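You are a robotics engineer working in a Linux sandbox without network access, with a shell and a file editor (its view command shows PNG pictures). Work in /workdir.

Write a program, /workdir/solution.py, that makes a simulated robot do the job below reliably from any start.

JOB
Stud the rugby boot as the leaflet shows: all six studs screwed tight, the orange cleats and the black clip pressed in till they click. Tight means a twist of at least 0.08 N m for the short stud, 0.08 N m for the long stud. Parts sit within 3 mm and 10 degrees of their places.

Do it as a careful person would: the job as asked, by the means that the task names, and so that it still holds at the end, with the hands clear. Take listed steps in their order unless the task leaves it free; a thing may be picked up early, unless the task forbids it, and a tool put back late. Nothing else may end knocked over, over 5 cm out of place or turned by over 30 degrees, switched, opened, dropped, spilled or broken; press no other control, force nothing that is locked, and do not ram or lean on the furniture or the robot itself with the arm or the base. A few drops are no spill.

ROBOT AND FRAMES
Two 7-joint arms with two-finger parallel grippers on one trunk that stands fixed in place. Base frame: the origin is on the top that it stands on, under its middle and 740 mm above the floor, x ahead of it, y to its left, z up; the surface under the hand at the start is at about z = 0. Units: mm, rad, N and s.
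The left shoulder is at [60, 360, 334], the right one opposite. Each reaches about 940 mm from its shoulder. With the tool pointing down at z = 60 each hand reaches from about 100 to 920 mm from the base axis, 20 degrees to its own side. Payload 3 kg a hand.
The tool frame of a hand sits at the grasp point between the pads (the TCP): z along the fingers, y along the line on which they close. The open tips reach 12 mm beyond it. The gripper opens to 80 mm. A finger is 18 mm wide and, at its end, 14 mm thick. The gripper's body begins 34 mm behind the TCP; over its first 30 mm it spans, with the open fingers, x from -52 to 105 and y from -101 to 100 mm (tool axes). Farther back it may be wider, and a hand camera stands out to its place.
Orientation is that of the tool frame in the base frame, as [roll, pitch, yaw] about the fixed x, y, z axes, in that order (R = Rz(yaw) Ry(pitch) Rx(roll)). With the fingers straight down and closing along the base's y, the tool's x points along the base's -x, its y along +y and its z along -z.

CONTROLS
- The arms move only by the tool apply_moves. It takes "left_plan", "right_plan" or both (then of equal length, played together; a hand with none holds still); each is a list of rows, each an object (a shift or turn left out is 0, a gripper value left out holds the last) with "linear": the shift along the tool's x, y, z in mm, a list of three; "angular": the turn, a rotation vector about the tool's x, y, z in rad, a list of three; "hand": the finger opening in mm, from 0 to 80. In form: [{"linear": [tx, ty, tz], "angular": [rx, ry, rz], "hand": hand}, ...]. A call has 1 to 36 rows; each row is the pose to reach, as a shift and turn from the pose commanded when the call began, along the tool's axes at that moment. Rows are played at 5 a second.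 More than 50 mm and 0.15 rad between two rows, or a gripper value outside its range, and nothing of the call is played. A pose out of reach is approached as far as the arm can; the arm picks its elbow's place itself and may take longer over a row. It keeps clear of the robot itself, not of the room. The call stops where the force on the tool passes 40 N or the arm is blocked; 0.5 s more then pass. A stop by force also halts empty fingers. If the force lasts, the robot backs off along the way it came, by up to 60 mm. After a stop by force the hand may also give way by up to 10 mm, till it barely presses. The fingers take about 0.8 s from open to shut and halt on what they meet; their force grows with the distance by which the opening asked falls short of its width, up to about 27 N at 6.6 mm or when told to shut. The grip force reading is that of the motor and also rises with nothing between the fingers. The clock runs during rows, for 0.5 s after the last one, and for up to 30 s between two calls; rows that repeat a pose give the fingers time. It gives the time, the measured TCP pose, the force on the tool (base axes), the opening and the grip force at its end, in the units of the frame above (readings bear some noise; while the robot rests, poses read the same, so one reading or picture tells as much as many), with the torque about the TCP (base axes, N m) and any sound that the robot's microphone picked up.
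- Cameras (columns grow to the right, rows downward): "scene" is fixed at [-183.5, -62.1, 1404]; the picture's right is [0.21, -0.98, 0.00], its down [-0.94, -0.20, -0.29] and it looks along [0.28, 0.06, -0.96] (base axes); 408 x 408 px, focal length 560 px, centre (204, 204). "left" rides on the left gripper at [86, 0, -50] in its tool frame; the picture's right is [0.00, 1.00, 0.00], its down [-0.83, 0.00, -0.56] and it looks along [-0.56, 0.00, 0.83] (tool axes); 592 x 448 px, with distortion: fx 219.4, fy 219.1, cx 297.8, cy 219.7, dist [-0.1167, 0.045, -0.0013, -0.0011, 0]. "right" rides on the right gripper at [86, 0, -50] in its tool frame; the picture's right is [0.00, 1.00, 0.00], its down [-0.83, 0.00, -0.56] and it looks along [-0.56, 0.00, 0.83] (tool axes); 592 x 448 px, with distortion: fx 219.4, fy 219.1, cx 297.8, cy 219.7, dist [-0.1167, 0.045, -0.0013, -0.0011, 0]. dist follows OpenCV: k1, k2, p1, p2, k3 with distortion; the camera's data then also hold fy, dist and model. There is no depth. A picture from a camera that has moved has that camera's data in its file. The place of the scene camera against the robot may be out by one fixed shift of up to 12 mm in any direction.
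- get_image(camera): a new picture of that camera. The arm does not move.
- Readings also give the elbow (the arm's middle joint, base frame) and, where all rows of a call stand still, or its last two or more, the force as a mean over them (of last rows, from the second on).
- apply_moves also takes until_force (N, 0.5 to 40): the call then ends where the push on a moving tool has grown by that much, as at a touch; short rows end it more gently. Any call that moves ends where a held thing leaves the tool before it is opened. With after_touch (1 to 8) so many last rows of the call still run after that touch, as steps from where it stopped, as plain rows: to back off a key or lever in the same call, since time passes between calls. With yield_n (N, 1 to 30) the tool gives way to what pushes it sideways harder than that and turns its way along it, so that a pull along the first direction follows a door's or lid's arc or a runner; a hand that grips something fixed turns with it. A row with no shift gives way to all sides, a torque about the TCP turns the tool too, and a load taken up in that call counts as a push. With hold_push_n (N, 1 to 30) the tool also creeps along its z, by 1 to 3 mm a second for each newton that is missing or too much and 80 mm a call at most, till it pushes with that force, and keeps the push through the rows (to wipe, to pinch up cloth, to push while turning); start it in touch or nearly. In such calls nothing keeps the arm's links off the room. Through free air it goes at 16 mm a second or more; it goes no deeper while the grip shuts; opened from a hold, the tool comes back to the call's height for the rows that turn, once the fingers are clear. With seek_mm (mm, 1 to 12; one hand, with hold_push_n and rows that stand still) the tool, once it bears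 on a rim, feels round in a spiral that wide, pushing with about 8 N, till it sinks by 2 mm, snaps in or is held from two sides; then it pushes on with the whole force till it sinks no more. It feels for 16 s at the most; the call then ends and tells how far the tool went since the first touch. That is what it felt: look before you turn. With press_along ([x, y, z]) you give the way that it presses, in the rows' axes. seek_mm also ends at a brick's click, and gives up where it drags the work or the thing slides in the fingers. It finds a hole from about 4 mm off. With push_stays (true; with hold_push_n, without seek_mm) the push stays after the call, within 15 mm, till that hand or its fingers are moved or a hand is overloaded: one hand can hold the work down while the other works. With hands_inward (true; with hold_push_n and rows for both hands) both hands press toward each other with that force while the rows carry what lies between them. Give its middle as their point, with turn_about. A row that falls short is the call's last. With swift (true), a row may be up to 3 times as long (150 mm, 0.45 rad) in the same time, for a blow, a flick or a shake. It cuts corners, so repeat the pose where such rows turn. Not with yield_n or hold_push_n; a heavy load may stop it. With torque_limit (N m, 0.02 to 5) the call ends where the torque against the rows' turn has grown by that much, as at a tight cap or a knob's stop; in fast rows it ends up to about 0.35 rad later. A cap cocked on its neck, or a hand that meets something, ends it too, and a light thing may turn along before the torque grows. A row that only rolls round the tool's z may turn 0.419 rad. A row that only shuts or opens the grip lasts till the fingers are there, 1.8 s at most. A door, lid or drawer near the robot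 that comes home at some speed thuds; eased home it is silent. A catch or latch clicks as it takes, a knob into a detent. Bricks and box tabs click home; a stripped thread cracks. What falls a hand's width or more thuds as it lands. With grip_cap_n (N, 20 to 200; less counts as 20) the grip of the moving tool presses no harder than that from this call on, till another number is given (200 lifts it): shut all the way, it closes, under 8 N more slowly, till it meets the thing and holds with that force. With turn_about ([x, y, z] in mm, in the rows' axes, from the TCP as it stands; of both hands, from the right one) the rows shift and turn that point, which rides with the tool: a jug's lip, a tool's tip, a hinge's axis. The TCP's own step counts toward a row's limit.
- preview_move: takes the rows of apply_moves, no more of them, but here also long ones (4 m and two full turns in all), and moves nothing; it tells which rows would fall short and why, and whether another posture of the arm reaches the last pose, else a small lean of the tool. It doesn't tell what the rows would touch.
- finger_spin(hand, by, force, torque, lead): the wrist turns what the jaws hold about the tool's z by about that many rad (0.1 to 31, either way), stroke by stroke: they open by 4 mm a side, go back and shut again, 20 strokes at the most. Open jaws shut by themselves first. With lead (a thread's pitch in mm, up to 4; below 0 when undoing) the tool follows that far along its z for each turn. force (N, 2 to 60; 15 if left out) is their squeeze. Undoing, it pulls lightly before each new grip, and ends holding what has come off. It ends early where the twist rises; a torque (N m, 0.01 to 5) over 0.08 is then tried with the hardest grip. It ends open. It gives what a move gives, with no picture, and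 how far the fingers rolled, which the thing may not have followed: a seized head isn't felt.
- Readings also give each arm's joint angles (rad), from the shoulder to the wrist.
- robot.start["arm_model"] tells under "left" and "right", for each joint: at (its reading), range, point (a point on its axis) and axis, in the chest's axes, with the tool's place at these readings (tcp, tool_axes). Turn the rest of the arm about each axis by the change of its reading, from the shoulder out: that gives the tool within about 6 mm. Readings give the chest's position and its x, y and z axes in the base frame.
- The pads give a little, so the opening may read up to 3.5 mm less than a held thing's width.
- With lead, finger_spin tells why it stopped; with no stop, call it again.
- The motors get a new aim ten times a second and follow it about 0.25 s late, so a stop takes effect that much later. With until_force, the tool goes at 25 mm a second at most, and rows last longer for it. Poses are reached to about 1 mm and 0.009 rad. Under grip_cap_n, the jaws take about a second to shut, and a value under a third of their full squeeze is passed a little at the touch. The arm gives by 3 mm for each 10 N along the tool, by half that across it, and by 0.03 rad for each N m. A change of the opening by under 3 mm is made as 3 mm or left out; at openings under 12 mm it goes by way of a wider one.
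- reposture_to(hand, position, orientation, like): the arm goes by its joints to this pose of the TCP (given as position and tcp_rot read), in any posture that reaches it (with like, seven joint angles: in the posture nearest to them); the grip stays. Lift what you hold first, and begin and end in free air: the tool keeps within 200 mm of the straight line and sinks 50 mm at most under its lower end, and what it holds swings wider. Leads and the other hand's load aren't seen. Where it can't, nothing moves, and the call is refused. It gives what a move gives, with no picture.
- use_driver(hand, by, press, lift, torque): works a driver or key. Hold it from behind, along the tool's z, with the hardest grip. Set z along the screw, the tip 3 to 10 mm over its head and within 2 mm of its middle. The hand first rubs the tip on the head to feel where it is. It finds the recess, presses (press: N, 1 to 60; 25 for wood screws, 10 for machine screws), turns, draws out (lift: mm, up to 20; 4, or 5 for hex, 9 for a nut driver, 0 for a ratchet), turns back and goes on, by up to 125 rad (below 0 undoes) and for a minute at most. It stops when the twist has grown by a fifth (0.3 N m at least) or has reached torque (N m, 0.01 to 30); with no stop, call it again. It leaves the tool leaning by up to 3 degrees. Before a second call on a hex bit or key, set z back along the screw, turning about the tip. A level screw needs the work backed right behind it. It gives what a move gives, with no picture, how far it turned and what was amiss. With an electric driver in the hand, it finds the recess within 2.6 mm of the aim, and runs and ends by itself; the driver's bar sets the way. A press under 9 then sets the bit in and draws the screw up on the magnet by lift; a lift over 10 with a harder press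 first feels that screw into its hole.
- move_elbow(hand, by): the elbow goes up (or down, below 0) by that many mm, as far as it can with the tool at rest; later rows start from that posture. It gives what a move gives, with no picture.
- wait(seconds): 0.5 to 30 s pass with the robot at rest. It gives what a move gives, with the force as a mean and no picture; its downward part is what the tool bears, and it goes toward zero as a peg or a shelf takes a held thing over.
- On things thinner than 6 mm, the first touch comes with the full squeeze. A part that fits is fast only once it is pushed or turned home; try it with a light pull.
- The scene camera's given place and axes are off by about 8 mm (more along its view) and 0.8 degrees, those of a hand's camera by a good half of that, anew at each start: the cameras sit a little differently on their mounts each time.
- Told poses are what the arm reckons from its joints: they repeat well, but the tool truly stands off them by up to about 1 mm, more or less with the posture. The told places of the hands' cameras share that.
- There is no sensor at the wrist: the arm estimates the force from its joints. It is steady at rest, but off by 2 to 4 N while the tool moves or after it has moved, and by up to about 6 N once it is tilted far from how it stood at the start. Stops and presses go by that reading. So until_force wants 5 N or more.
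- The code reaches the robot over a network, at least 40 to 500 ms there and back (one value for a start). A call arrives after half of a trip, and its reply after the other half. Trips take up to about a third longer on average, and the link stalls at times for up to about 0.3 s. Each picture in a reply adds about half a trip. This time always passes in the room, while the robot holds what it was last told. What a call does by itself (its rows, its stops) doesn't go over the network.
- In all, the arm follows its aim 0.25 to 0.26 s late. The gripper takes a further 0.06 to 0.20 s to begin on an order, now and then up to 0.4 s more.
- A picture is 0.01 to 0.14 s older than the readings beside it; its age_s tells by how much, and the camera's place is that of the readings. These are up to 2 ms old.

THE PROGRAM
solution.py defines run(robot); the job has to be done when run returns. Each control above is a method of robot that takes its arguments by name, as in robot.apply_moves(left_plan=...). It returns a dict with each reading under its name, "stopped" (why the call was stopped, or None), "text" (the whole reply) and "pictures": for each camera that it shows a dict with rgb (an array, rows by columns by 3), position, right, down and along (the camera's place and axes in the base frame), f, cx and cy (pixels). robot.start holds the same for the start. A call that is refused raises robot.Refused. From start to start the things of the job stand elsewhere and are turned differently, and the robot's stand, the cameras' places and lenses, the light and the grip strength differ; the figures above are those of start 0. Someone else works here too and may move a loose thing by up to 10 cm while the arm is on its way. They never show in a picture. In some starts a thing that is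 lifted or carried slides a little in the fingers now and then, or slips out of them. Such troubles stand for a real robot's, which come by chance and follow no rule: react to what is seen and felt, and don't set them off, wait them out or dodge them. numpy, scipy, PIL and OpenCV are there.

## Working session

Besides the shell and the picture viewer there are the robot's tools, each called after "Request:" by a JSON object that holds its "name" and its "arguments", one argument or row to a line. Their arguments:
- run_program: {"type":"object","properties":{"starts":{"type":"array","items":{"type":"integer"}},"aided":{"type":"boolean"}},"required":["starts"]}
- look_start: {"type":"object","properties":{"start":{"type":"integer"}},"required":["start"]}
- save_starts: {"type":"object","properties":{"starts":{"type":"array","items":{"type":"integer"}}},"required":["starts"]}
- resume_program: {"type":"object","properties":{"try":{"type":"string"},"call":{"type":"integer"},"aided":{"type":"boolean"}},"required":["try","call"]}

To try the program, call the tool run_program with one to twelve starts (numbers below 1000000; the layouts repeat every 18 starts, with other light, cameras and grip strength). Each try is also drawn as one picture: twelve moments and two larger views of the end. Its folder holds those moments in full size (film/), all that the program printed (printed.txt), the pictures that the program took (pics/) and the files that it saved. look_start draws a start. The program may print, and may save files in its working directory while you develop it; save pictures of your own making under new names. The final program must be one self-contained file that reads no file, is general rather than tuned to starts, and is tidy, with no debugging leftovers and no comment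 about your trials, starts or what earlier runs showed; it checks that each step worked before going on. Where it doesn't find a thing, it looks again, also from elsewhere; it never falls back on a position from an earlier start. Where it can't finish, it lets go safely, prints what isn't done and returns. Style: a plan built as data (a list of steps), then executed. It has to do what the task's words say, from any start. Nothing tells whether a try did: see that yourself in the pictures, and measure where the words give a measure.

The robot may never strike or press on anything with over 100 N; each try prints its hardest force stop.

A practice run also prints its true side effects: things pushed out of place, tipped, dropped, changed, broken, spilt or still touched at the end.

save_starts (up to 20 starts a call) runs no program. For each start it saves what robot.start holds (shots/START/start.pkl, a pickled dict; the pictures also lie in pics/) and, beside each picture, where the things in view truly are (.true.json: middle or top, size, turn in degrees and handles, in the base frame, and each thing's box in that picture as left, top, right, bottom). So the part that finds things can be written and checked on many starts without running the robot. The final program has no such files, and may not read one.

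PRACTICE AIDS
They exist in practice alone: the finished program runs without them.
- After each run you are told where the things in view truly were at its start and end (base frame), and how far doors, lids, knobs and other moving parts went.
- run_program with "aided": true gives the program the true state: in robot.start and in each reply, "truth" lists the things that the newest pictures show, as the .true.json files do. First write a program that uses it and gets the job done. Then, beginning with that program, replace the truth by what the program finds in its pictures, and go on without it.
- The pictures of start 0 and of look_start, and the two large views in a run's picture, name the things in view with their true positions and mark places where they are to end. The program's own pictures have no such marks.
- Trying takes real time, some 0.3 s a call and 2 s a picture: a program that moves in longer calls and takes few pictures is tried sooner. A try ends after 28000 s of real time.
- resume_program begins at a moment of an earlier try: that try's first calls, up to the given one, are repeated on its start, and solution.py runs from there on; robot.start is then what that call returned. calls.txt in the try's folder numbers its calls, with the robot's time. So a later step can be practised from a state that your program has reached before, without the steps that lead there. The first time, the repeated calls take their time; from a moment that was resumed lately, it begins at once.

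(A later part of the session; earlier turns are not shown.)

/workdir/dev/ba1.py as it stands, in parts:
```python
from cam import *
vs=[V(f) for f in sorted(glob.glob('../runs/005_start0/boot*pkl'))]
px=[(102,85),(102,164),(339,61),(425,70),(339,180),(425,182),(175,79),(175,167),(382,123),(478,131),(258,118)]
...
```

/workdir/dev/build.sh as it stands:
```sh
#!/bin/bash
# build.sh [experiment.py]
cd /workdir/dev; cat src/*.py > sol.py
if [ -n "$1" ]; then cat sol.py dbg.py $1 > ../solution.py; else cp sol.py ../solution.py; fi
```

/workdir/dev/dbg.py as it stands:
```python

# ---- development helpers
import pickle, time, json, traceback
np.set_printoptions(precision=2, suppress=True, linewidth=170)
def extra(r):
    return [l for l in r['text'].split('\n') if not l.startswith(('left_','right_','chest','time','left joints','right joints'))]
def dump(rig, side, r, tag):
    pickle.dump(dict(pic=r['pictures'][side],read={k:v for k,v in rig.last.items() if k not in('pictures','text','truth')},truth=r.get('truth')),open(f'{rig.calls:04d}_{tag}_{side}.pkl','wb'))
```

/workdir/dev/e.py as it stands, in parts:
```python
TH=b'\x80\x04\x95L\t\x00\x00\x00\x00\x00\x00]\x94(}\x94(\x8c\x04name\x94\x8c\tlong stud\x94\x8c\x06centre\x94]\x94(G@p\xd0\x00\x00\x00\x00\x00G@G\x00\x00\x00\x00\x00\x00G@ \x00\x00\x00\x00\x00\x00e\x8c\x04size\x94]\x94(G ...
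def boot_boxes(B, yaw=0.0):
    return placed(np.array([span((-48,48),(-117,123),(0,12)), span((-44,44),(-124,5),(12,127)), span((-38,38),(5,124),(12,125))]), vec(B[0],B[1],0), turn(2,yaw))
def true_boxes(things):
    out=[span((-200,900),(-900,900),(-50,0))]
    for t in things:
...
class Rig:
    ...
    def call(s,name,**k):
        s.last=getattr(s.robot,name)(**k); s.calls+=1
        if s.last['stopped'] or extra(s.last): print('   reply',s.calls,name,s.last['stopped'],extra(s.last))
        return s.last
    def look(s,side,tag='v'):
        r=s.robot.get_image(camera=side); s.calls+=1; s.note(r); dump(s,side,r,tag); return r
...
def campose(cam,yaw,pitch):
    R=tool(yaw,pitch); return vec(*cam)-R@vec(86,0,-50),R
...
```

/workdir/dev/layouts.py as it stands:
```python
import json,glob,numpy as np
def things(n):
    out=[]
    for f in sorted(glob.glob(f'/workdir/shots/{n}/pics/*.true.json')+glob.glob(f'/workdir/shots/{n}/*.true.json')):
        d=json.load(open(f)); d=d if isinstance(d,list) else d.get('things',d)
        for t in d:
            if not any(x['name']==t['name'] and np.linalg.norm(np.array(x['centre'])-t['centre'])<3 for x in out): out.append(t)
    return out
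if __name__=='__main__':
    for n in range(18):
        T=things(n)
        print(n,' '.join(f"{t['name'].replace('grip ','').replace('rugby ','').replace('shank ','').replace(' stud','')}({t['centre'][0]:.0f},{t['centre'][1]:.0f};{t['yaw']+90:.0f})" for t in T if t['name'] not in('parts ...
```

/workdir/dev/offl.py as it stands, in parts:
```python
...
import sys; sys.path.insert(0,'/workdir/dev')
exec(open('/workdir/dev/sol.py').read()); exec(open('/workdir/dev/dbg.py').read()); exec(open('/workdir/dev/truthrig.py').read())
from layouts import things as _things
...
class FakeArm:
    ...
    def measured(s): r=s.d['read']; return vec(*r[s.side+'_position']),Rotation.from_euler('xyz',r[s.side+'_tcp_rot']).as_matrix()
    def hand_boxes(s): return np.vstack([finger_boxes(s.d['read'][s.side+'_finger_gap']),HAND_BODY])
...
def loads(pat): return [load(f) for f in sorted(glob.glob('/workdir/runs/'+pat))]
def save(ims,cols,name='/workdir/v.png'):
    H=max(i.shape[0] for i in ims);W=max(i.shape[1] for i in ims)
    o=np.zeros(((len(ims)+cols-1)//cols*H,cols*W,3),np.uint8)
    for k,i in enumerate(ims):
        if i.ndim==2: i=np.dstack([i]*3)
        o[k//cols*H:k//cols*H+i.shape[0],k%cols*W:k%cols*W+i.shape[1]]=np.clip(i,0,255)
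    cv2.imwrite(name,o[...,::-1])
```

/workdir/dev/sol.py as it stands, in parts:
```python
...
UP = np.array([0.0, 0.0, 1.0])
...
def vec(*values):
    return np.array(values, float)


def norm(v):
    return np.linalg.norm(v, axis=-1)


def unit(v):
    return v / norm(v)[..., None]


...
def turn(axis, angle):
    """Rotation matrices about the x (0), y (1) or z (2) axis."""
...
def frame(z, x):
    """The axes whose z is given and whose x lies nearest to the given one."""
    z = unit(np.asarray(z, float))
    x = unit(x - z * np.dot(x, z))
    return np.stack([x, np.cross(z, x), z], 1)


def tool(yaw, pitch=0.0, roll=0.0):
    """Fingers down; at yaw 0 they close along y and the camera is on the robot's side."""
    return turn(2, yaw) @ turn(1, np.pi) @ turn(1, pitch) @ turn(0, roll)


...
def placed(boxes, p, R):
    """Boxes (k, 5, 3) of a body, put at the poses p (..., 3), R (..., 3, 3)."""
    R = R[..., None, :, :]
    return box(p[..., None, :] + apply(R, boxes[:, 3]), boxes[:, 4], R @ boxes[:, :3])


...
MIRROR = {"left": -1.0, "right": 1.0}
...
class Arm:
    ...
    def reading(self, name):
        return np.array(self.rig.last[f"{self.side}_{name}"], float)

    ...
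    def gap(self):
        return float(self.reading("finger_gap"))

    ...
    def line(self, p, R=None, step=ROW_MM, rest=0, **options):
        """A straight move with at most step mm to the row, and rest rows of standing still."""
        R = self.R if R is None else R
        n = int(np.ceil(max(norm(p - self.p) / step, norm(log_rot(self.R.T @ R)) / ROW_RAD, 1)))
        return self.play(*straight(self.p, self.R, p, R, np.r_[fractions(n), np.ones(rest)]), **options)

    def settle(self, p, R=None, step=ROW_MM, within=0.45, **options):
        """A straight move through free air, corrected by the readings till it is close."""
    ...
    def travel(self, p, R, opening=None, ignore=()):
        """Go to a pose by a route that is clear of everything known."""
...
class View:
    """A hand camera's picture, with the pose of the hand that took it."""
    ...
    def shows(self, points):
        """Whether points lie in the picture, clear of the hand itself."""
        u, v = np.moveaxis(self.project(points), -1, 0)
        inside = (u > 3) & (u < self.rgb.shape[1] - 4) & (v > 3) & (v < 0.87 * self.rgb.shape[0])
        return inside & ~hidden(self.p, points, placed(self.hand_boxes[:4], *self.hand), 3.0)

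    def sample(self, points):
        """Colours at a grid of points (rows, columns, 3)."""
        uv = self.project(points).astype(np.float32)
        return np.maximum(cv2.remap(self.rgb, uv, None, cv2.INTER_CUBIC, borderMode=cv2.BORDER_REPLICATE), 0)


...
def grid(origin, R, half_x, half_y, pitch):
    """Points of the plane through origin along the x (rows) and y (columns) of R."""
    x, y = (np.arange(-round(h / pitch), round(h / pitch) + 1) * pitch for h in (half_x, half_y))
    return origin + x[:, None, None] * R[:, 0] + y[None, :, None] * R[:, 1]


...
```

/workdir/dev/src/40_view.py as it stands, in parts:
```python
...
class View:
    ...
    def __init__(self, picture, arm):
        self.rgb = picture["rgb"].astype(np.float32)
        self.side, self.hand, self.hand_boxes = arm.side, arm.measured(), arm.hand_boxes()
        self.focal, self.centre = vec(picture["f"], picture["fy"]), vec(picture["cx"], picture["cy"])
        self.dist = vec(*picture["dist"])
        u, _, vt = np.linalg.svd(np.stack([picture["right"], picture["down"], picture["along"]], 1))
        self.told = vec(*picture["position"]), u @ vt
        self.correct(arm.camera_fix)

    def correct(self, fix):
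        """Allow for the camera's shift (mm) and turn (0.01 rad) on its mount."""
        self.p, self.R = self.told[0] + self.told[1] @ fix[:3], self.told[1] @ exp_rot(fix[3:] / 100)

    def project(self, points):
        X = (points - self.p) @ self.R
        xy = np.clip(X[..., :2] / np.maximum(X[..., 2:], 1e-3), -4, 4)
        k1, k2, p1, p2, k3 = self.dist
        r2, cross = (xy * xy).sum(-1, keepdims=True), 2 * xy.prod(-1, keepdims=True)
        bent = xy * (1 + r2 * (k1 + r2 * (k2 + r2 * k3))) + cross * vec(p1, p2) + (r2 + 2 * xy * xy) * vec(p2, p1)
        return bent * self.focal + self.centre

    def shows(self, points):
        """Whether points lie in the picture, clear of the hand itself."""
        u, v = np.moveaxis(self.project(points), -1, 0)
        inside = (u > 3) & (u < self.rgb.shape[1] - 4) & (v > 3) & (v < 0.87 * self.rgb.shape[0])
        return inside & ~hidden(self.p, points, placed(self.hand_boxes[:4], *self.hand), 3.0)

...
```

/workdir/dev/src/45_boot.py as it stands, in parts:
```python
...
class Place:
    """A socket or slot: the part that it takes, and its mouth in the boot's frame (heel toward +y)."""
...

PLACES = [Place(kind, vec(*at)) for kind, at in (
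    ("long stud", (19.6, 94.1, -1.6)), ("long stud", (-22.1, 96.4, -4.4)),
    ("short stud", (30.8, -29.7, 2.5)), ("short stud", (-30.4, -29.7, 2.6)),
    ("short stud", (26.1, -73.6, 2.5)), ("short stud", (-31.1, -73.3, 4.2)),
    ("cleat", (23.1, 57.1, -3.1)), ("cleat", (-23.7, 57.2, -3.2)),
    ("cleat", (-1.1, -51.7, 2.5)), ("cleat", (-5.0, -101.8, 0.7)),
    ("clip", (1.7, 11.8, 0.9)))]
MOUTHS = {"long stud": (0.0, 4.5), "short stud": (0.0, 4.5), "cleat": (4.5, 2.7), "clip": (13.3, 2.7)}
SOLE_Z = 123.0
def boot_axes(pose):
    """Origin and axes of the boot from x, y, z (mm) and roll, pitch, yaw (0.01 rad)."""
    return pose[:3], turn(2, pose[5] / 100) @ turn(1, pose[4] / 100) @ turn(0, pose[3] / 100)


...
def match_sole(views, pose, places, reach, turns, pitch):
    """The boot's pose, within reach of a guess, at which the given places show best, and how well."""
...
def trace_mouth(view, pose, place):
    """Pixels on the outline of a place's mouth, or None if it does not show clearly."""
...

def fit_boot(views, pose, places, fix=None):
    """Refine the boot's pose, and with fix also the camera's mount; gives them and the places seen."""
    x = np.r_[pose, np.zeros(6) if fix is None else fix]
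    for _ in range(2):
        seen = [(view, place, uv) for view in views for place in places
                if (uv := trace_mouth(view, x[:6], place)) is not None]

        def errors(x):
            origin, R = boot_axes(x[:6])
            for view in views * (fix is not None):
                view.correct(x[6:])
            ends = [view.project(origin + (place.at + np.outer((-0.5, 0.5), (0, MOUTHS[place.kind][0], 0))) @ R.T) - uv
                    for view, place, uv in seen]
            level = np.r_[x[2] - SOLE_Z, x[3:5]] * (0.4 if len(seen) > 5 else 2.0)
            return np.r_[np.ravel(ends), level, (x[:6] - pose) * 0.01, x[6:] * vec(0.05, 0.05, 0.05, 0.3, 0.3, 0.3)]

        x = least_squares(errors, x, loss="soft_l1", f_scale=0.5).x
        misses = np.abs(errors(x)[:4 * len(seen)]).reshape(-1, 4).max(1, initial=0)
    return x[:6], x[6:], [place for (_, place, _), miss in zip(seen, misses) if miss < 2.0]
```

```bash
cd /workdir/dev; python3 - <<'EOF'
s=open('src/45_boot.py').read()
a=s.index('PLACES = [Place'); b=s.index('MOUTHS =')
s=s[:a]+'''PLACES = [Place(kind, vec(*at)) for kind, at in (
    ("long stud", (20.8, 96.5, -3.9)), ("long stud", (-21.4, 96.6, -4.0)),
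    ("short stud", (31.2, -29.5, 3.0)), ("short stud", (-30.0, -29.5, 3.0)),
    ("short stud", (26.6, -73.5, 3.0)), ("short stud", (-30.9, -73.4, 3.0)),
    ("cleat", (23.6, 57.3, -2.7)), ("cleat", (-23.2, 57.3, -2.7)),
    ("cleat", (-0.7, -51.5, 3.0)), ("cleat", (-4.7, -101.5, 1.3)),
    ("clip", (2.2, 12.1, 1.4)))]
'''+s[b:]
a=s.index('def fit_boot')
s=s[:a]+'''def fit_boot(sightings, pose, fix=None):
    """The boot's pose, and given a first fix also the camera's mount, from (view, place, pixels)."""
    views = {view for view, _, _ in sightings} if fix is not None else ()

    def errors(x):
        origin, R = boot_axes(x[:6])
        for view in views:
            view.correct(x[6:])
        ends = [view.project(origin + (place.at + np.outer((-0.5, 0.5), (0, MOUTHS[place.kind][0], 0))) @ R.T) - uv
                for view, place, uv in sightings]
        level = np.r_[x[2] - SOLE_Z, x[3:5]] * (0.3 if len(sightings) > 5 else 2.0)
        return np.r_[np.ravel(ends), level, (x[:6] - pose) * 0.01, x[6:] * vec(0.05, 0.05, 0.05, 0.3, 0.3, 0.3)]

    x = least_squares(errors, np.r_[pose, np.zeros(6) if fix is None else fix], loss="soft_l1", f_scale=0.5).x
    misses = np.abs(errors(x)[:4 * len(sightings)]).reshape(-1, 4).max(1, initial=0)
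    return x[:6], x[6:], [sighting for sighting, miss in zip(sightings, misses) if miss < 2.0]


def sight_boot(view, pose, places):
    """Find the given places in one view, starting near a pose; gives the new pose and the sightings."""
    pose, _ = match_sole([view], pose, places, 24, np.radians(np.arange(-10, 11)), 1.0)
    for _ in range(2):
        traces = [(view, place, trace_mouth(view, pose, place)) for place in places]
        pose, _, sightings = fit_boot([trace for trace in traces if trace[2] is not None], pose)
    return pose, sightings
'''
open('src/45_boot.py','w').write(s)
s=open('src/40_view.py').read()
s=s.replace("self.side, self.hand, self.hand_boxes = arm.side, arm.measured(), arm.hand_boxes()\n","self.fingers = placed(arm.hand_boxes()[:4], *arm.measured())\n").replace("placed(self.hand_boxes[:4], *self.hand), 3.0","self.fingers, 3.0")
open('src/40_view.py','w').write(s)
EOF
./build.sh; cat > t_boot.py <<'EOF'
exec(open('/workdir/dev/offl.py').read())
sets=[]
for run,side in (('007_start7','right'),('007_start7','left'),('007_start10','right'),('007_start10','left'),('005_start0','right')):
    sv=loads(f'{run}/*survey_{side}.pkl'); cv=loads(f'{run}/*calib_{side}.pkl') or loads(f'{run}/boot*')
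    t=time.time()
    if sv: pose,sc=match_sole(sv,vec(330,0,SOLE_Z,0,0,0),PLACES,220,np.radians(np.arange(-20,21,2)),1.5)
    else: pose=vec(256,-50,SOLE_Z,0,0,0)
    S=[s for v in cv for s in sight_boot(v,pose,PLACES)[1]]
    pose,fix,seen=fit_boot(S,pose,np.zeros(6)); print(run,side,pose,fix,len(S),len(seen),len(cv)*11,time.time()-t)
    print('   ',[sight_boot(v,pose,PLACES)[0] for v in cv[:3]])
    sets.append((cv,pose,fix,[(v,PLACES.index(p),uv.mean(0)) for v,p,uv in seen]))
P0=np.array([p.at for p in PLACES])
def res(x):
    P=x[:33].reshape(-1,3); out=[]
    for k,(cv,_,_,obs) in enumerate(sets):
        y=x[33+12*k:45+12*k]; o,R=boot_axes(y[:6])
        for v in cv: v.correct(y[6:])
        out+=[v.project(o+R@P[j])-uv for v,j,uv in obs]
    pr=[(x[33+12*k:39+12*k]-vec(*((356,150) if k<4 else (256,-50)),SOLE_Z,0,0,0))*0.3 for k in range(5)]
    return np.r_[np.ravel(out),np.ravel(pr)]
f=least_squares(res,np.r_[P0.ravel(),np.ravel([np.r_[s[1],s[2]] for s in sets])],loss='soft_l1',f_scale=0.4)
print(np.sqrt(np.mean(f.fun**2))); print(np.c_[f.x[:33].reshape(-1,3),f.x[:33].reshape(-1,3)-P0]); print(f.x[33:].reshape(-1,12))
EOF
python3 t_boot.py
```

```text
007_start7 right [356.54 149.2  123.6   -0.08   0.19   0.03] [ 3.25 -1.22  3.22  0.05 -0.29 -0.22] 43 43 44 3.371260166168213
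    [array([356.41, 149.09, 123.35,   0.17,   0.29,   0.01]), array([356.63, 149.18, 123.6 ,  -0.  ,   0.25,   0.12]), array([356.52, 149.2 , 123.56,  -0.22,   0.62,  -0.1 ])]
007_start7 left [356.33 149.06 122.82   0.02   0.35  -0.02] [ 3.03 -0.42  2.81  0.92  0.37  0.18] 29 29 33 2.349367380142212
    [array([356.23, 149.08, 122.75,   0.05,   0.39,  -0.2 ]), array([356.31, 149.06, 122.77,   0.06,   0.32,  -0.03]), array([356.3 , 149.05, 122.96,   0.29,   0.05,  -0.1 ])]
007_start10 right [357.16 150.35 124.14   0.01   0.33  -0.11] [-1.45 -3.85  4.18 -0.05  0.71 -0.1 ] 43 43 44 2.547569751739502
    [array([357.28, 150.43, 124.29,  -0.34,   0.44,   0.1 ]), array([357.1 , 150.41, 124.26,  -0.15,   0.43,  -0.16]), array([357.24, 150.41, 124.02,  -0.43,   0.06,  -0.25])]
007_start10 left [357.08 149.84 124.56   0.18  -0.81   0.07] [-3.23  5.23  1.81 -0.03  0.39  0.2 ] 31 31 33 2.728802442550659
    [array([356.72, 149.86, 123.61,  -0.28,   0.66,   0.16]), array([357.11, 149.85, 124.65,   0.2 ,   0.21,  -0.01]), array([357.06, 149.81, 124.5 ,   0.25,  -1.32,   0.15])]
005_start0 right [255.54 -50.17 122.65   0.2    0.16   0.13] [ 0.21 -0.8  -2.59 -0.88 -0.2   0.05] 91 91 99 5.077224016189575
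    [array([255.6 , -49.88, 122.65,  -0.26,   0.27,   0.11]), array([255.59, -50.28, 122.92,  -0.07,  -0.15,   0.21]), array([255.51, -50.19, 122.5 ,   0.01,  -0.5 ,   0.13])]
0.2648744279863898
[[  21.38   96.04   -3.51    0.58   -0.46    0.39]
 [ -20.91   96.07   -3.45    0.49   -0.53    0.55]
 [  31.74  -29.9     3.52    0.54   -0.4     0.52]
 [ -29.43  -29.79    3.24    0.57   -0.29    0.24]
 [  27.14  -73.81    3.29    0.54   -0.31    0.29]
 [ -30.34  -73.76    3.24    0.56   -0.36    0.24]
 [  24.18   56.97   -2.47    0.58   -0.33    0.23]
 [ -22.66   57.01   -2.27    0.54   -0.29    0.43]
 [  -0.11  -51.79    3.37    0.59   -0.29    0.37]
 [  -4.13 -101.84    1.65    0.57   -0.34    0.35]
 [   2.76   11.74    1.71    0.56   -0.36    0.31]]
[[355.97 149.54 122.97  -0.11   0.08   0.04   3.26  -1.35   3.52   0.03  -0.29  -0.23]
 [355.82 149.43 122.62  -0.11   0.29  -0.08   3.23  -0.31   2.7    0.94   0.25   0.2 ]
 [356.58 150.69 123.48   0.     0.21  -0.08  -1.48  -4.03   4.51  -0.1    0.73  -0.12]
 [356.52 150.17 123.62   0.02  -0.73  -0.02  -3.07   4.98   2.39  -0.07   0.26   0.23]
 [254.98 -49.83 122.32   0.2    0.06   0.13   0.22  -0.78  -2.54  -0.87  -0.2    0.04]]
```

```bash
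cd /workdir/dev; python3 - <<'EOF'
s=open('dbg.py').read()
s=s.replace("truth=r.get('truth'))","truth=r.get('truth'),fix=rig.arms[side].camera_fix)")
s+='''def st(a): return f"{a.side} p={a.measured()[0]} gap={a.gap()} F={a.reading('contact_force')} t={a.rig.last['time']}"
def tshow(r,names=('boot','stud','cleat','clip')):
    return ' | '.join(f"{t['name'][:7]} {t['centre']} y{t['yaw']} t{t['tilt']} {t['foot_top_z']}" for t in r['truth'] if t['name'].split()[-1] in names and t['centre'][2]>50)
'''
open('dbg.py','w').write(s)
s=open('truthrig.py').read()
s=s.replace("if s.last['stopped'] or extra(s.last): print('   reply',s.calls,name,s.last['stopped'],extra(s.last))","if s.last['stopped'] or extra(s.last): print('   reply',s.calls,name,[e[:110] for e in extra(s.last)])")
s+='''def view(rig,arm,tag):
    r=rig.look(arm.side,tag); v=View(r['pictures'][arm.side],arm); v.r=r; return v
def calibrate(rig,arm,pose):
    s=MIRROR[arm.side]; B=pose[:3]*vec(1,1,0); S=[]
    for off,yaw,pitch in (((-30,0,260),0,0.3),((0,-30*s,250),s*1.57,0.2),((30,0,260),s*3.1,0.2),((60,0,280),0,0.45)):
        arm.travel(*campose(B+off,yaw,pitch)); arm.line(arm.p,rest=1); S+=sight_boot(view(rig,arm,'calib'),pose,PLACES)[1]
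    pose,arm.camera_fix,seen=fit_boot(S,pose,np.zeros(6)); print('calib',pose,repr(arm.camera_fix),len(seen)); return pose
'''
open('truthrig.py','w').write(s)
EOF
cat > e_probe.py <<'EOF'
def run(robot):
    rig=Rig(robot); A=rig.arms['right']; A.opening=0; R=tool(0.0)
    rig.things=[t for t in pickle.loads(TH) if abs(t['centre'][0]-245)>1]
    A.line(A.p+UP*40); A.laden=True
    pose=calibrate(rig,A,vec(356,-50,123,0,0,0)); A.laden=False
    pl=PLACES[1]
    def over():
        nonlocal pose
        o,Rb=boot_axes(pose); P=o+Rb@pl.at
        A.line(P+vec(45,0,70),tool(0,0.0),rest=1); v=view(rig,A,'boot'); pose,S=sight_boot(v,pose,PLACES); print('boot',pose,len(S),tshow(v.r))
        o,Rb=boot_axes(pose); return o+Rb@pl.at
    A.line(A.p,R)
    for dy in (4,3,2.2,1.5,0.8,0):
        P=over(); aim=P+vec(0,dy,0)
        A.line(aim+UP*40,R); A.settle(aim+UP*23,R,within=0.3); print(dy,'above',A.measured()[0]-P,tshow(rig.look('right')))
        A.line(aim+UP*18,step=1,rest=2); print('  down',A.measured()[0]-P,st(A),tshow(rig.look('right')))
        A.line(aim+UP*17.7,tool(-2.0+0.0) if 0 else R@turn(2,1.2),rest=2); print('  turned',A.measured()[0]-P,st(A),tshow(rig.look('right')))
        A.line(aim+UP*23,step=1,rest=2); r=rig.look('right'); print('  lifted',A.measured()[0]-P,st(A),tshow(r))
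        b=[t for t in r['truth'] if 'boot' in t['name']][0]; s=[t for t in r['truth'] if t['name']=='long stud' and t['centre'][2]>50][0]
        if b['foot_top_z'][1]>128 or b['foot_top_z'][0]>32 or s['foot_top_z'][0]<120: print('CAUGHT'); break
        A.line(aim+UP*40); A.line(A.p,R)
EOF
cat th.py truthrig.py e_probe.py > e.py; ./build.sh e.py
```

```text
(no output)
```

Request:
{"name": "resume_program", "arguments": {
  "try": "009_start4",
  "call": 43,
  "aided": true
}}

```text
start 4: the program ran to its end; ended at 140 s after 81 calls; force stops 0; side effects: bt long is still touched; picture: runs/012_start4/film.png
truly, at the start (base frame, mm): long stud middle [269.0, 46.0, 8.0], turned 121.0 degrees; long stud middle [245.0, -13.0, 8.0], turned 58.0 degrees; short stud middle [278.0, 239.0, 8.0], turned -116.0 degrees; short stud middle [474.0, 89.0, 8.0], turned -94.0 degrees; short stud middle [440.0, 12.0, 8.0], turned -123.0 degrees; short stud middle [387.0, 306.0, 8.0], turned -27.0 degrees; grip cleat middle [477.0, -216.0, 6.0], turned -136.0 degrees; grip cleat middle [266.0, -201.0, 6.0], turned 52.0 degrees; grip cleat middle [449.0, -39.0, 6.0], turned -142.0 degrees; grip cleat middle [174.0, -70.0, 6.0], turned 149.0 degrees; shank clip middle [237.0, -86.0, 8.0], turned 30.0 degrees; parts bin middle [601.0, 395.0, 63.0], turned -87.0 degrees; leaflet middle [619.0, -25.0, 133.0], turned -91.0 degrees; stud holder middle [366.0, 185.0, 8.0], turned -90.0 degrees; cleat holder middle [366.0, -290.0, 8.0], turned -90.0 degrees
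truly, at the end (base frame, mm): long stud middle [269.0, 46.0, 8.0], turned 121.0 degrees; long stud middle [332.0, 50.0, 134.0], turned 171.0 degrees; short stud middle [278.0, 239.0, 8.0], turned -116.0 degrees; short stud middle [474.0, 89.0, 8.0], turned -94.0 degrees; short stud middle [440.0, 12.0, 8.0], turned -123.0 degrees; short stud middle [387.0, 306.0, 8.0], turned -27.0 degrees; grip cleat middle [477.0, -216.0, 6.0], turned -136.0 degrees; grip cleat middle [266.0, -201.0, 6.0], turned 52.0 degrees; grip cleat middle [449.0, -39.0, 6.0], turned -142.0 degrees; grip cleat middle [174.0, -70.0, 6.0], turned 149.0 degrees; shank clip middle [237.0, -86.0, 8.0], turned 30.0 degrees; rugby boot middle [352.0, -47.0, 79.0], turned -91.0 degrees; stud holder middle [366.0, 185.0, 8.0], turned -90.0 degrees; leaflet middle [619.0, -25.0, 133.0], turned -91.0 degrees; parts bin middle [601.0, 395.0, 63.0], turned -87.0 degrees; cleat holder middle [366.0, -290.0, 8.0], turned -90.0 degrees
] y-120.0 t3 [123.0, 150.0] | rugby b [356.0, -50.0, 79.0] y-90.0 t0 [31.0, 127.0]
  down [ 0.23  2.92 20.13] right p=[333.8  50.3 139.2] gap=14.7 F=[ 0.2 -0.9  4.4] t=98.2 long st [334.0, 50.0, 133.0] y-120.0 t3 [119.0, 146.0] | rugby b [356.0, -50.0, 79.0] y-90.0 t0 [31.0, 127.0]
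  turned [ 0.63  3.52 19.83] right p=[334.2  50.9 138.9] gap=14.7 F=[ 1.1 -1.1  5.8] t=101.4 long st [335.0, 51.0, 133.0] y172.0 t3 [119.0, 146.0] | rugby b [355.0, -50.0, 79.0] y-90.0 t0 [31.0, 127.0]
  lifted [ 0.53  2.52 23.13] right p=[334.1  49.9 142.2] gap=14.7 F=[ 0.6 -0.5  0.6] t=103.9 long st [334.0, 50.0, 136.0] y172.0 t3 [122.0, 149.0] | rugby b [356.0, -50.0, 79.0] y-90.0 t0 [31.0, 127.0]
boot [355.55 -49.23 123.18  -0.32  -0.11   0.54] 9 long st [379.0, 46.0, 184.0] y-120.0 t2 [170.0, 197.0] | rugby b [356.0, -50.0, 79.0] y-90.0 t0 [31.0, 127.0]
2.2 above [ 0.36  1.86 22.25] long st [334.0, 49.0, 135.0] y-120.0 t2 [121.0, 148.0] | rugby b [356.0, -50.0, 79.0] y-90.0 t0 [31.0, 127.0]
  down [ 0.06  2.86 20.25] right p=[333.7  50.1 139.1] gap=14.7 F=[-1.3 -1.1  7.9] t=116.4 long st [334.0, 50.0, 133.0] y-120.0 t2 [119.0, 146.0] | rugby b [356.0, -50.0, 79.0] y-90.0 t0 [31.0, 127.0]
  turned [-0.04  3.06 20.05] right p=[333.6  50.3 138.9] gap=14.7 F=[ 0.6 -1.7  8. ] t=119.5 long st [334.0, 50.0, 133.0] y171.0 t2 [119.0, 146.0] | rugby b [355.0, -50.0, 79.0] y-90.0 t0 [31.0, 127.0]
  lifted [-0.04  2.16 22.65] right p=[333.6  49.4 141.5] gap=14.7 F=[ 0.1  0.3 -0.2] t=122.1 long st [334.0, 49.0, 135.0] y171.0 t0 [121.0, 148.0] | rugby b [354.0, -48.0, 79.0] y-90.0 t0 [31.0, 126.0]
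boot [353.45 -47.41 123.2    0.21   0.31   0.66] 9 long st [379.0, 47.0, 182.0] y-120.0 t0 [168.0, 195.0] | rugby b [353.0, -48.0, 79.0] y-90.0 t0 [31.0, 126.0]
1.5 above [ 0.6   1.64 22.42] long st [332.0, 50.0, 136.0] y-120.0 t1 [122.0, 149.0] | rugby b [353.0, -48.0, 79.0] y-90.0 t0 [31.0, 126.0]
  down [ 0.6   1.24 19.52] right p=[332.   50.3 139. ] gap=14.7 F=[1.1 0.4 4.6] t=134.5 long st [332.0, 50.0, 132.0] y-120.0 t0 [119.0, 146.0] | rugby b [352.0, -47.0, 79.0] y-91.0 t1 [30.0, 127.0]
  turned [ 0.8   1.24 19.22] right p=[332.2  50.3 138.7] gap=14.7 F=[0.6 0.5 5.9] t=137.6 long st [333.0, 50.0, 132.0] y171.0 t0 [119.0, 145.0] | rugby b [352.0, -47.0, 79.0] y-91.0 t0 [31.0, 127.0]
  lifted [ 0.5   0.74 20.82] right p=[331.9  49.8 140.3] gap=14.7 F=[ 1.3 -0.2 -4.6] t=140.1 long st [332.0, 49.0, 134.0] y171.0 t1 [120.0, 147.0] | rugby b [352.0, -47.0, 79.0] y-91.0 t1 [30.0, 129.0]
CAUGHT
```

```bash
cd /workdir; head -9 runs/012_start4/printed.txt | cut -c1-260; grep -n "get_image" runs/012_start4/calls.txt | tr '\n' ';' | cut -c1-900
```

```text
calib [355.2  -49.12 123.24   0.21  -0.06   0.71] array([ 1.99,  4.72,  1.35, -0.18,  0.68, -0.03]) 40
boot [355.54 -49.23 123.27  -0.     0.18   0.64] 9 long st [378.0, 47.0, 183.0] y-120.0 t2 [169.0, 196.0] | rugby b [356.0, -50.0, 79.0] y-90.0 t0 [31.0, 127.0]
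4 above [ 0.49  4.27 23.69] long st [334.0, 51.0, 136.0] y-120.0 t2 [123.0, 150.0] | rugby b [356.0, -50.0, 79.0] y-90.0 t0 [31.0, 127.0]
  down [ 0.39  4.37 19.79] right p=[333.9  51.6 139.1] gap=14.7 F=[-0.8  1.1  4.1] t=80.1 long st [334.0, 51.0, 133.0] y-120.0 t2 [119.0, 146.0] | rugby b [356.0, -50.0, 79.0] y-90.0 t0 [31.0, 127.0]
  turned [ 0.59  4.07 19.59] right p=[334.1  51.3 138.9] gap=14.7 F=[ 0.  -0.7  6.5] t=83.3 long st [334.0, 51.0, 132.0] y171.0 t2 [119.0, 146.0] | rugby b [355.0, -50.0, 79.0] y-90.0 t0 [31.0, 127.0]
  lifted [-0.01  3.97 23.09] right p=[333.5  51.2 142.4] gap=14.7 F=[ 0.3 -1.1  0.9] t=85.8 long st [334.0, 51.0, 136.0] y171.0 t2 [122.0, 149.0] | rugby b [356.0, -50.0, 79.0] y-90.0 t0 [31.0, 127.0]
boot [355.63 -49.07 123.07  -0.06   0.25   0.68] 9 long st [379.0, 47.0, 183.0] y-120.0 t2 [170.0, 197.0] | rugby b [356.0, -50.0, 79.0] y-90.0 t0 [31.0, 127.0]
3 above [ 0.63  2.72 24.03] long st [334.0, 50.0, 137.0] y-120.0 t3 [123.0, 150.0] | rugby b [356.0, -50.0, 79.0] y-90.0 t0 [31.0, 127.0]
  down [ 0.23  2.92 20.13] right p=[333.8  50.3 139.2] gap=14.7 F=[ 0.2 -0.9  4.4] t=98.2 long st [334.0, 50.0, 133.0] y-120.0 t3 [119.0, 146.0] | rugby b [356.0, -50.0, 79.0] y-90.0 t0 [31.0, 127.0]
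5:5 4.8 s get_image;11:11 13.8 s get_image;13:13 15.1 s get_image;15:15 16.4 s get_image;17:17 17.7 s get_image;24:24 27.4 s get_image;25:25 27.7 s get_image;27:27 29.4 s get_image;28:28 29.6 s get_image;31:31 32.2 s get_image;33:33 33.6 s get_image;43:43 46.2 s get_image;48:48 50.1 s get_image;52:52 55.1 s get_image;56:56 59.9 s get_image;61:61 68.0 s get_image;64:64 72.5 s get_image;70:70 78.0 s get_image;72:72 80.2 s get_image;74:74 83.5 s get_image;76:76 86.0 s get_image;80:80 90.7 s get_image;86:86 96.1 s get_image;88:88 98.5 s get_image;90:90 101.6 s get_image;92:92 104.1 s get_image;96:96 109.0 s get_image;102:102 114.3 s get_image;104:104 116.6 s get_image;106:106 119.7 s get_image;108:108 122.2 s get_image;112:112 127.1 s get_image;118:118 132.4 s get_image;120:120 134.7 s get_image;122:122 137.8 s get_image;124:124 140.2 s get_image;
```

```bash
cd /workdir/dev; cat > e_probe.py <<'EOF'
def run(robot):
    rig=Rig(robot); A=rig.arms['right']; A.opening=0; R=tool(0.0); A.camera_fix=vec(1.99,4.72,1.35,-0.18,0.68,-0.03)
    pose=vec(355.54,-49.23,123.27,0,0.18,0.64)
    def over(pl):
        nonlocal pose
        o,Rb=boot_axes(pose); P=o+Rb@pl.at
        A.line(P+vec(45,0,70),tool(0,0.0),rest=1); v=view(rig,A,'boot'); pose,S=sight_boot(v,pose,PLACES); print('boot',pose,len(S),tshow(v.r))
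        o,Rb=boot_axes(pose); return o+Rb@pl.at
    for pl,dy in ((PLACES[5],5),(PLACES[2],5),(PLACES[2],0)):
        P=over(pl); aim=P+vec(0,dy,0)
        A.line(aim+UP*40,R); A.settle(aim+UP*23,R,within=0.3); print(dy,'above',A.measured()[0]-P,st(A))
        for z in (19.5,18.5,17.5):
            A.line(aim+UP*z,step=1,rest=2); print('  down',z,A.measured()[0]-P,st(A),tshow(rig.look('right')))
        A.line(aim+UP*18.5,R@turn(2,1.5),rest=2); print('  turned',A.measured()[0]-P,st(A),tshow(rig.look('right')))
        for z in (21,22,23):
            A.line(aim+UP*z,step=1,rest=2); r=rig.look('right'); print('  lifted',z,A.measured()[0]-P,st(A),tshow(r))
        if dy: A.line(aim+UP*40); A.line(A.p,R)
    A.line(aim+UP*19,step=1,rest=2)
    for i in range(2):
        r=A.call('finger_spin',hand='right',by=31,force=20,torque=0.12,lead=0.8); print('spin',A.measured()[0]-P,st(A),tshow(rig.look('right')))
    A.line(A.p+UP*50); over(pl)
EOF
cat th.py truthrig.py e_probe.py > e.py; ./build.sh e.py
```

```text
(no output)
```

Request:
{"name": "resume_program", "arguments": {
  "try": "012_start4",
  "call": 64,
  "aided": true
}}

```text
start 4: the program ran to its end; ended at 275 s after 74 calls; force stops 0; side effects: none; picture: runs/013_start4/film.png
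truly, at the start (base frame, mm): long stud middle [269.0, 46.0, 8.0], turned 121.0 degrees; long stud middle [245.0, -13.0, 8.0], turned 58.0 degrees; short stud middle [278.0, 239.0, 8.0], turned -116.0 degrees; short stud middle [474.0, 89.0, 8.0], turned -94.0 degrees; short stud middle [440.0, 12.0, 8.0], turned -123.0 degrees; short stud middle [387.0, 306.0, 8.0], turned -27.0 degrees; grip cleat middle [477.0, -216.0, 6.0], turned -136.0 degrees; grip cleat middle [266.0, -201.0, 6.0], turned 52.0 degrees; grip cleat middle [449.0, -39.0, 6.0], turned -142.0 degrees; grip cleat middle [174.0, -70.0, 6.0], turned 149.0 degrees; shank clip middle [237.0, -86.0, 8.0], turned 30.0 degrees; parts bin middle [601.0, 395.0, 63.0], turned -87.0 degrees; leaflet middle [619.0, -25.0, 133.0], turned -91.0 degrees; stud holder middle [366.0, 185.0, 8.0], turned -90.0 degrees; cleat holder middle [366.0, -290.0, 8.0], turned -90.0 degrees
truly, at the end (base frame, mm): long stud middle [269.0, 46.0, 8.0], turned 121.0 degrees; long stud middle [388.0, -79.0, 134.0], turned 1.0 degrees; short stud middle [278.0, 239.0, 8.0], turned -116.0 degrees; short stud middle [474.0, 89.0, 8.0], turned -94.0 degrees; short stud middle [440.0, 12.0, 8.0], turned -123.0 degrees; short stud middle [387.0, 306.0, 8.0], turned -27.0 degrees; grip cleat middle [477.0, -216.0, 6.0], turned -136.0 degrees; grip cleat middle [266.0, -201.0, 6.0], turned 52.0 degrees; grip cleat middle [449.0, -39.0, 6.0], turned -142.0 degrees; grip cleat middle [174.0, -70.0, 6.0], turned 149.0 degrees; shank clip middle [237.0, -86.0, 8.0], turned 30.0 degrees; rugby boot middle [356.0, -49.0, 79.0], turned -90.0 degrees; leaflet middle [619.0, -25.0, 133.0], turned -91.0 degrees; cleat holder middle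 [366.0, -290.0, 8.0], turned -90.0 degrees; stud holder middle [366.0, 185.0, 8.0], turned -90.0 degrees; parts bin middle [601.0, 395.0, 63.0], turned -87.0 degrees
0.1  0.8 -1.3] t=119.2 long st [388.0, -73.0, 142.0] y154.0 t2 [128.0, 155.0] | rugby b [356.0, -50.0, 79.0] y-90.0 t0 [31.0, 126.0]
boot [355.2  -49.1  123.14  -0.19   0.56   0.69] 9 long st [432.0, -79.0, 189.0] y-120.0 t2 [175.0, 202.0] | rugby b [356.0, -50.0, 79.0] y-90.0 t0 [31.0, 126.0]
0 above [ 0.18 -0.02 23.08] right p=[386.8 -78.4 149.1] gap=14.7 F=[2.  0.3 0.8] t=128.7
  down 19.5 [ 0.28  0.28 19.98] right p=[386.9 -78.1 146. ] gap=14.7 F=[ 1.1 -0.7  2. ] t=130.6 long st [387.0, -79.0, 138.0] y-120.0 t2 [124.0, 152.0] | rugby b [356.0, -50.0, 79.0] y-90.0 t0 [31.0, 126.0]
  down 18.5 [ 0.28  0.08 18.58] right p=[386.9 -78.3 144.6] gap=14.7 F=[ 1.  -0.3  2.2] t=132.1 long st [387.0, -79.0, 137.0] y-120.0 t2 [123.0, 150.0] | rugby b [356.0, -50.0, 79.0] y-90.0 t0 [31.0, 126.0]
  down 17.5 [ 0.18  0.38 17.58] right p=[386.8 -78.  143.6] gap=14.7 F=[1.1 0.  2. ] t=133.6 long st [387.0, -79.0, 136.0] y-120.0 t2 [122.0, 149.0] | rugby b [356.0, -50.0, 79.0] y-90.0 t0 [31.0, 126.0]
  turned [ 0.48 -0.12 18.68] right p=[387.1 -78.5 144.7] gap=14.7 F=[0.4 0.4 1.1] t=137.1 long st [387.0, -78.0, 137.0] y154.0 t2 [124.0, 151.0] | rugby b [356.0, -50.0, 79.0] y-90.0 t0 [31.0, 126.0]
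  lifted 21 [ 0.58 -0.02 20.58] right p=[387.2 -78.4 146.6] gap=14.7 F=[-0.2  1.6 -0.2] t=138.9 long st [387.0, -78.0, 139.0] y154.0 t2 [125.0, 153.0] | rugby b [356.0, -50.0, 79.0] y-90.0 t0 [31.0, 126.0]
  lifted 22 [ 0.58 -0.22 21.68] right p=[387.2 -78.6 147.7] gap=14.7 F=[0.1 1.5 0.1] t=140.5 long st [387.0, -79.0, 140.0] y154.0 t2 [126.0, 154.0] | rugby b [356.0, -50.0, 79.0] y-90.0 t0 [31.0, 126.0]
  lifted 23 [ 0.58 -0.22 23.18] right p=[387.2 -78.6 149.2] gap=14.7 F=[ 0.9  1.7 -0.4] t=142.0 long st [387.0, -78.0, 142.0] y154.0 t2 [128.0, 155.0] | rugby b [356.0, -50.0, 79.0] y-90.0 t0 [31.0, 126.0]
   reply 68 finger_spin ['fingers rolled: 15.882', 'strokes: 6']
spin [ 2.38 -1.22 19.18] right p=[389.  -79.6 145.2] gap=24.6 F=[-0.4  1.3  2.3] t=203.2 long st [388.0, -79.0, 134.0] y-19.0 t0 [121.0, 147.0] | rugby b [356.0, -50.0, 79.0] y-90.0 t0 [31.0, 126.0]
   reply 70 finger_spin ['fingers rolled: 18.5', 'strokes: 7']
spin [ 1.48 -0.32 18.88] right p=[388.1 -78.7 144.9] gap=24.6 F=[-0.3  0.8  2. ] t=271.3 long st [388.0, -79.0, 134.0] y1.0 t0 [121.0, 147.0] | rugby b [356.0, -49.0, 79.0] y-90.0 t0 [31.0, 126.0]
boot [355.46 -48.73 123.19  -0.19   0.44   0.8 ] 8 long st [388.0, -79.0, 134.0] y1.0 t0 [121.0, 147.0] | rugby b [356.0, -49.0, 79.0] y-90.0 t0 [31.0, 126.0]
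```

```bash
cd /workdir; head -22 runs/013_start4/printed.txt | cut -c1-230
```

```text
boot [354.7  -49.15 123.15  -0.15   0.22   0.6 ] 11 long st [370.0, -123.0, 189.0] y-120.0 t2 [175.0, 203.0] | rugby b [356.0, -50.0, 79.0] y-90.0 t0 [31.0, 127.0]
5 above [ 0.15  5.53 22.67] right p=[ 324.4 -117.2  149. ] gap=14.7 F=[0.8 0.3 1.5] t=79.5
  down 19.5 [ 0.15  6.03 20.87] right p=[ 324.4 -116.7  147.2] gap=14.7 F=[-0.7 -0.3  6.9] t=81.4 long st [325.0, -117.0, 139.0] y-120.0 t2 [126.0, 153.0] | rugby b [355.0, -50.0, 79.0] y-90.0 t0 [31.0, 127.0]
  down 18.5 [ 0.25  6.13 20.77] right p=[ 324.5 -116.6  147.1] gap=14.7 F=[-0.3 -0.1  6.3] t=82.8 long st [325.0, -117.0, 139.0] y-120.0 t2 [125.0, 153.0] | rugby b [355.0, -50.0, 79.0] y-90.0 t1 [31.0, 127.0]
  down 17.5 [ 0.45  5.83 20.07] right p=[ 324.7 -116.9  146.4] gap=14.7 F=[-2.6  0.   9.8] t=84.3 long st [325.0, -117.0, 138.0] y-120.0 t2 [125.0, 152.0] | rugby b [355.0, -50.0, 79.0] y-89.0 t2 [31.0, 128.0]
  turned [-0.45  5.73 18.67] right p=[ 323.8 -117.   145. ] gap=14.7 F=[ 0.1 -0.2  3.5] t=87.9 long st [324.0, -117.0, 137.0] y154.0 t2 [124.0, 151.0] | rugby b [353.0, -50.0, 80.0] y-88.0 t5 [28.0, 131.0]
  lifted 21 [-0.15  5.73 20.87] right p=[ 324.1 -117.   147.2] gap=14.7 F=[-0.2 -0.2 -0.3] t=89.7 long st [324.0, -117.0, 139.0] y154.0 t2 [126.0, 153.0] | rugby b [356.0, -50.0, 79.0] y-90.0 t0 [31.0, 127.0]
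  lifted 22 [-0.15  5.73 20.87] right p=[ 324.1 -117.   147.2] gap=14.7 F=[-0.2 -0.2 -0.3] t=91.2 long st [324.0, -117.0, 140.0] y154.0 t2 [126.0, 153.0] | rugby b [356.0, -50.0, 79.0] y-90.0 t0 [31.0, 127.0]
  lifted 23 [-0.45  5.63 22.37] right p=[ 323.8 -117.1  148.7] gap=14.7 F=[-0.5 -0.1 -0.8] t=92.7 long st [324.0, -117.0, 141.0] y154.0 t2 [127.0, 155.0] | rugby b [356.0, -50.0, 79.0] y-90.0 t0 [31.0, 127.0]
boot [355.13 -49.26 123.22  -0.1    0.42   0.76] 8 long st [431.0, -78.0, 187.0] y-120.0 t2 [174.0, 201.0] | rugby b [356.0, -50.0, 79.0] y-90.0 t0 [31.0, 127.0]
5 above [ 0.14  4.52 23.88] right p=[386.7 -74.  150. ] gap=14.7 F=[-0.6  1.   0.3] t=103.5
  down 19.5 [ 0.34  4.92 21.08] right p=[386.9 -73.6 147.2] gap=14.7 F=[0.8 0.2 4.1] t=105.3 long st [387.0, -74.0, 139.0] y-120.0 t2 [126.0, 153.0] | rugby b [356.0, -50.0, 79.0] y-90.0 t0 [31.0, 127.0]
  down 18.5 [ 0.74  5.02 20.68] right p=[387.3 -73.5 146.8] gap=14.7 F=[ 1.1 -0.6  5.5] t=106.8 long st [388.0, -74.0, 139.0] y-120.0 t2 [125.0, 153.0] | rugby b [356.0, -50.0, 79.0] y-90.0 t1 [31.0, 127.0]
  down 17.5 [ 0.84  5.52 20.28] right p=[387.4 -73.  146.4] gap=14.7 F=[ 2.1 -1.6  6.3] t=108.3 long st [388.0, -74.0, 139.0] y-120.0 t2 [125.0, 152.0] | rugby b [356.0, -50.0, 79.0] y-90.0 t2 [30.0, 128.0]
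  turned [ 0.94  5.42 19.38] right p=[387.5 -73.1 145.5] gap=14.7 F=[-1.  -0.1  1.2] t=114.4 long st [388.0, -73.0, 138.0] y154.0 t2 [124.0, 152.0] | rugby b [357.0, -50.0, 79.0] y-91.0 t4 [28.0, 130.0]
  lifted 21 [ 0.74  5.32 21.18] right p=[387.3 -73.2 147.3] gap=14.7 F=[-1.6 -0.4 -0.1] t=116.3 long st [388.0, -73.0, 140.0] y154.0 t2 [126.0, 153.0] | rugby b [356.0, -50.0, 79.0] y-90.0 t0 [31.0, 127.0]
  lifted 22 [ 0.74  5.52 22.08] right p=[387.3 -73.  148.2] gap=14.7 F=[-0.9  0.1 -0.2] t=117.7 long st [388.0, -73.0, 141.0] y154.0 t2 [127.0, 154.0] | rugby b [356.0, -50.0, 79.0] y-90.0 t0 [31.0, 126.0]
  lifted 23 [ 0.64  5.42 22.98] right p=[387.2 -73.1 149.1] gap=14.7 F=[ 0.1  0.8 -1.3] t=119.2 long st [388.0, -73.0, 142.0] y154.0 t2 [128.0, 155.0] | rugby b [356.0, -50.0, 79.0] y-90.0 t0 [31.0, 126.0]
boot [355.2  -49.1  123.14  -0.19   0.56   0.69] 9 long st [432.0, -79.0, 189.0] y-120.0 t2 [175.0, 202.0] | rugby b [356.0, -50.0, 79.0] y-90.0 t0 [31.0, 126.0]
0 above [ 0.18 -0.02 23.08] right p=[386.8 -78.4 149.1] gap=14.7 F=[2.  0.3 0.8] t=128.7
  down 19.5 [ 0.28  0.28 19.98] right p=[386.9 -78.1 146. ] gap=14.7 F=[ 1.1 -0.7  2. ] t=130.6 long st [387.0, -79.0, 138.0] y-120.0 t2 [124.0, 152.0] | rugby b [356.0, -50.0, 79.0] y-90.0 t0 [31.0, 126.0]
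  down 18.5 [ 0.28  0.08 18.58] right p=[386.9 -78.3 144.6] gap=14.7 F=[ 1.  -0.3  2.2] t=132.1 long st [387.0, -79.0, 137.0] y-120.0 t2 [123.0, 150.0] | rugby b [356.0, -50.0, 79.0] y-90.0 t0 [31.0, 126.0]
```

```bash
cd /workdir
cd dev; python3 - <<'EOF'
exec(open('/workdir/dev/offl.py').read())
FIX={('10','right'):vec(-1.48,-4.03,4.51,-0.1,0.73,-0.12),('10','left'):vec(-3.07,4.98,2.39,-0.07,0.26,0.23),('7','right'):vec(3.26,-1.35,3.52,0.03,-0.29,-0.23),('7','left'):vec(3.23,-0.31,2.7,0.94,0.25,0.2)}
items=[]
for n in ('7','10'):
    for v in loads(f'007_start{n}/*close*.pkl'):
        v.correct(FIX[n,v.f.split('_')[-1][:-4]])
        for t in v.d['truth']:
            if t['name'].split()[-1] in('stud','cleat','clip'):
                c=vec(*t['centre']); d=c-v.p
                if v.shows(c[None])[0] and norm(d)<125: items.append((t['name'],-unit(d)[2],norm(d),v,t))
items.sort(key=lambda i:(i[0],i[2]))
ims=[]
for name,el,dist,v,t in items[:24]:
    c=vec(*t['centre']); a=np.radians(t['yaw']+90); f=vec(np.cos(a),np.sin(a),0)
    z=unit(v.p-c); R=frame(z,f); s=1.7 if 'clip' in name else 1
    im=v.sample(grid(c,R,18*s,18*s,0.12*s)); im=np.clip(255*(im/255)**0.7,0,255).astype(np.uint8).copy()
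    for k in range(-15,16,5): cv2.line(im,(0,150+int(k/0.12)),(6,150+int(k/0.12)),(255,0,255)); cv2.line(im,(150+int(k/0.12),294),(150+int(k/0.12),300),(255,0,255))
    cv2.putText(im,f'{name} d{dist:.0f} el{np.degrees(np.arcsin(el)):.0f} ax{np.degrees(np.arccos(z@f)):.0f}',(3,14),0,0.45,(255,0,255),1); ims.append(im)
save(ims,6)
EOF
```

```text
(no output)
```

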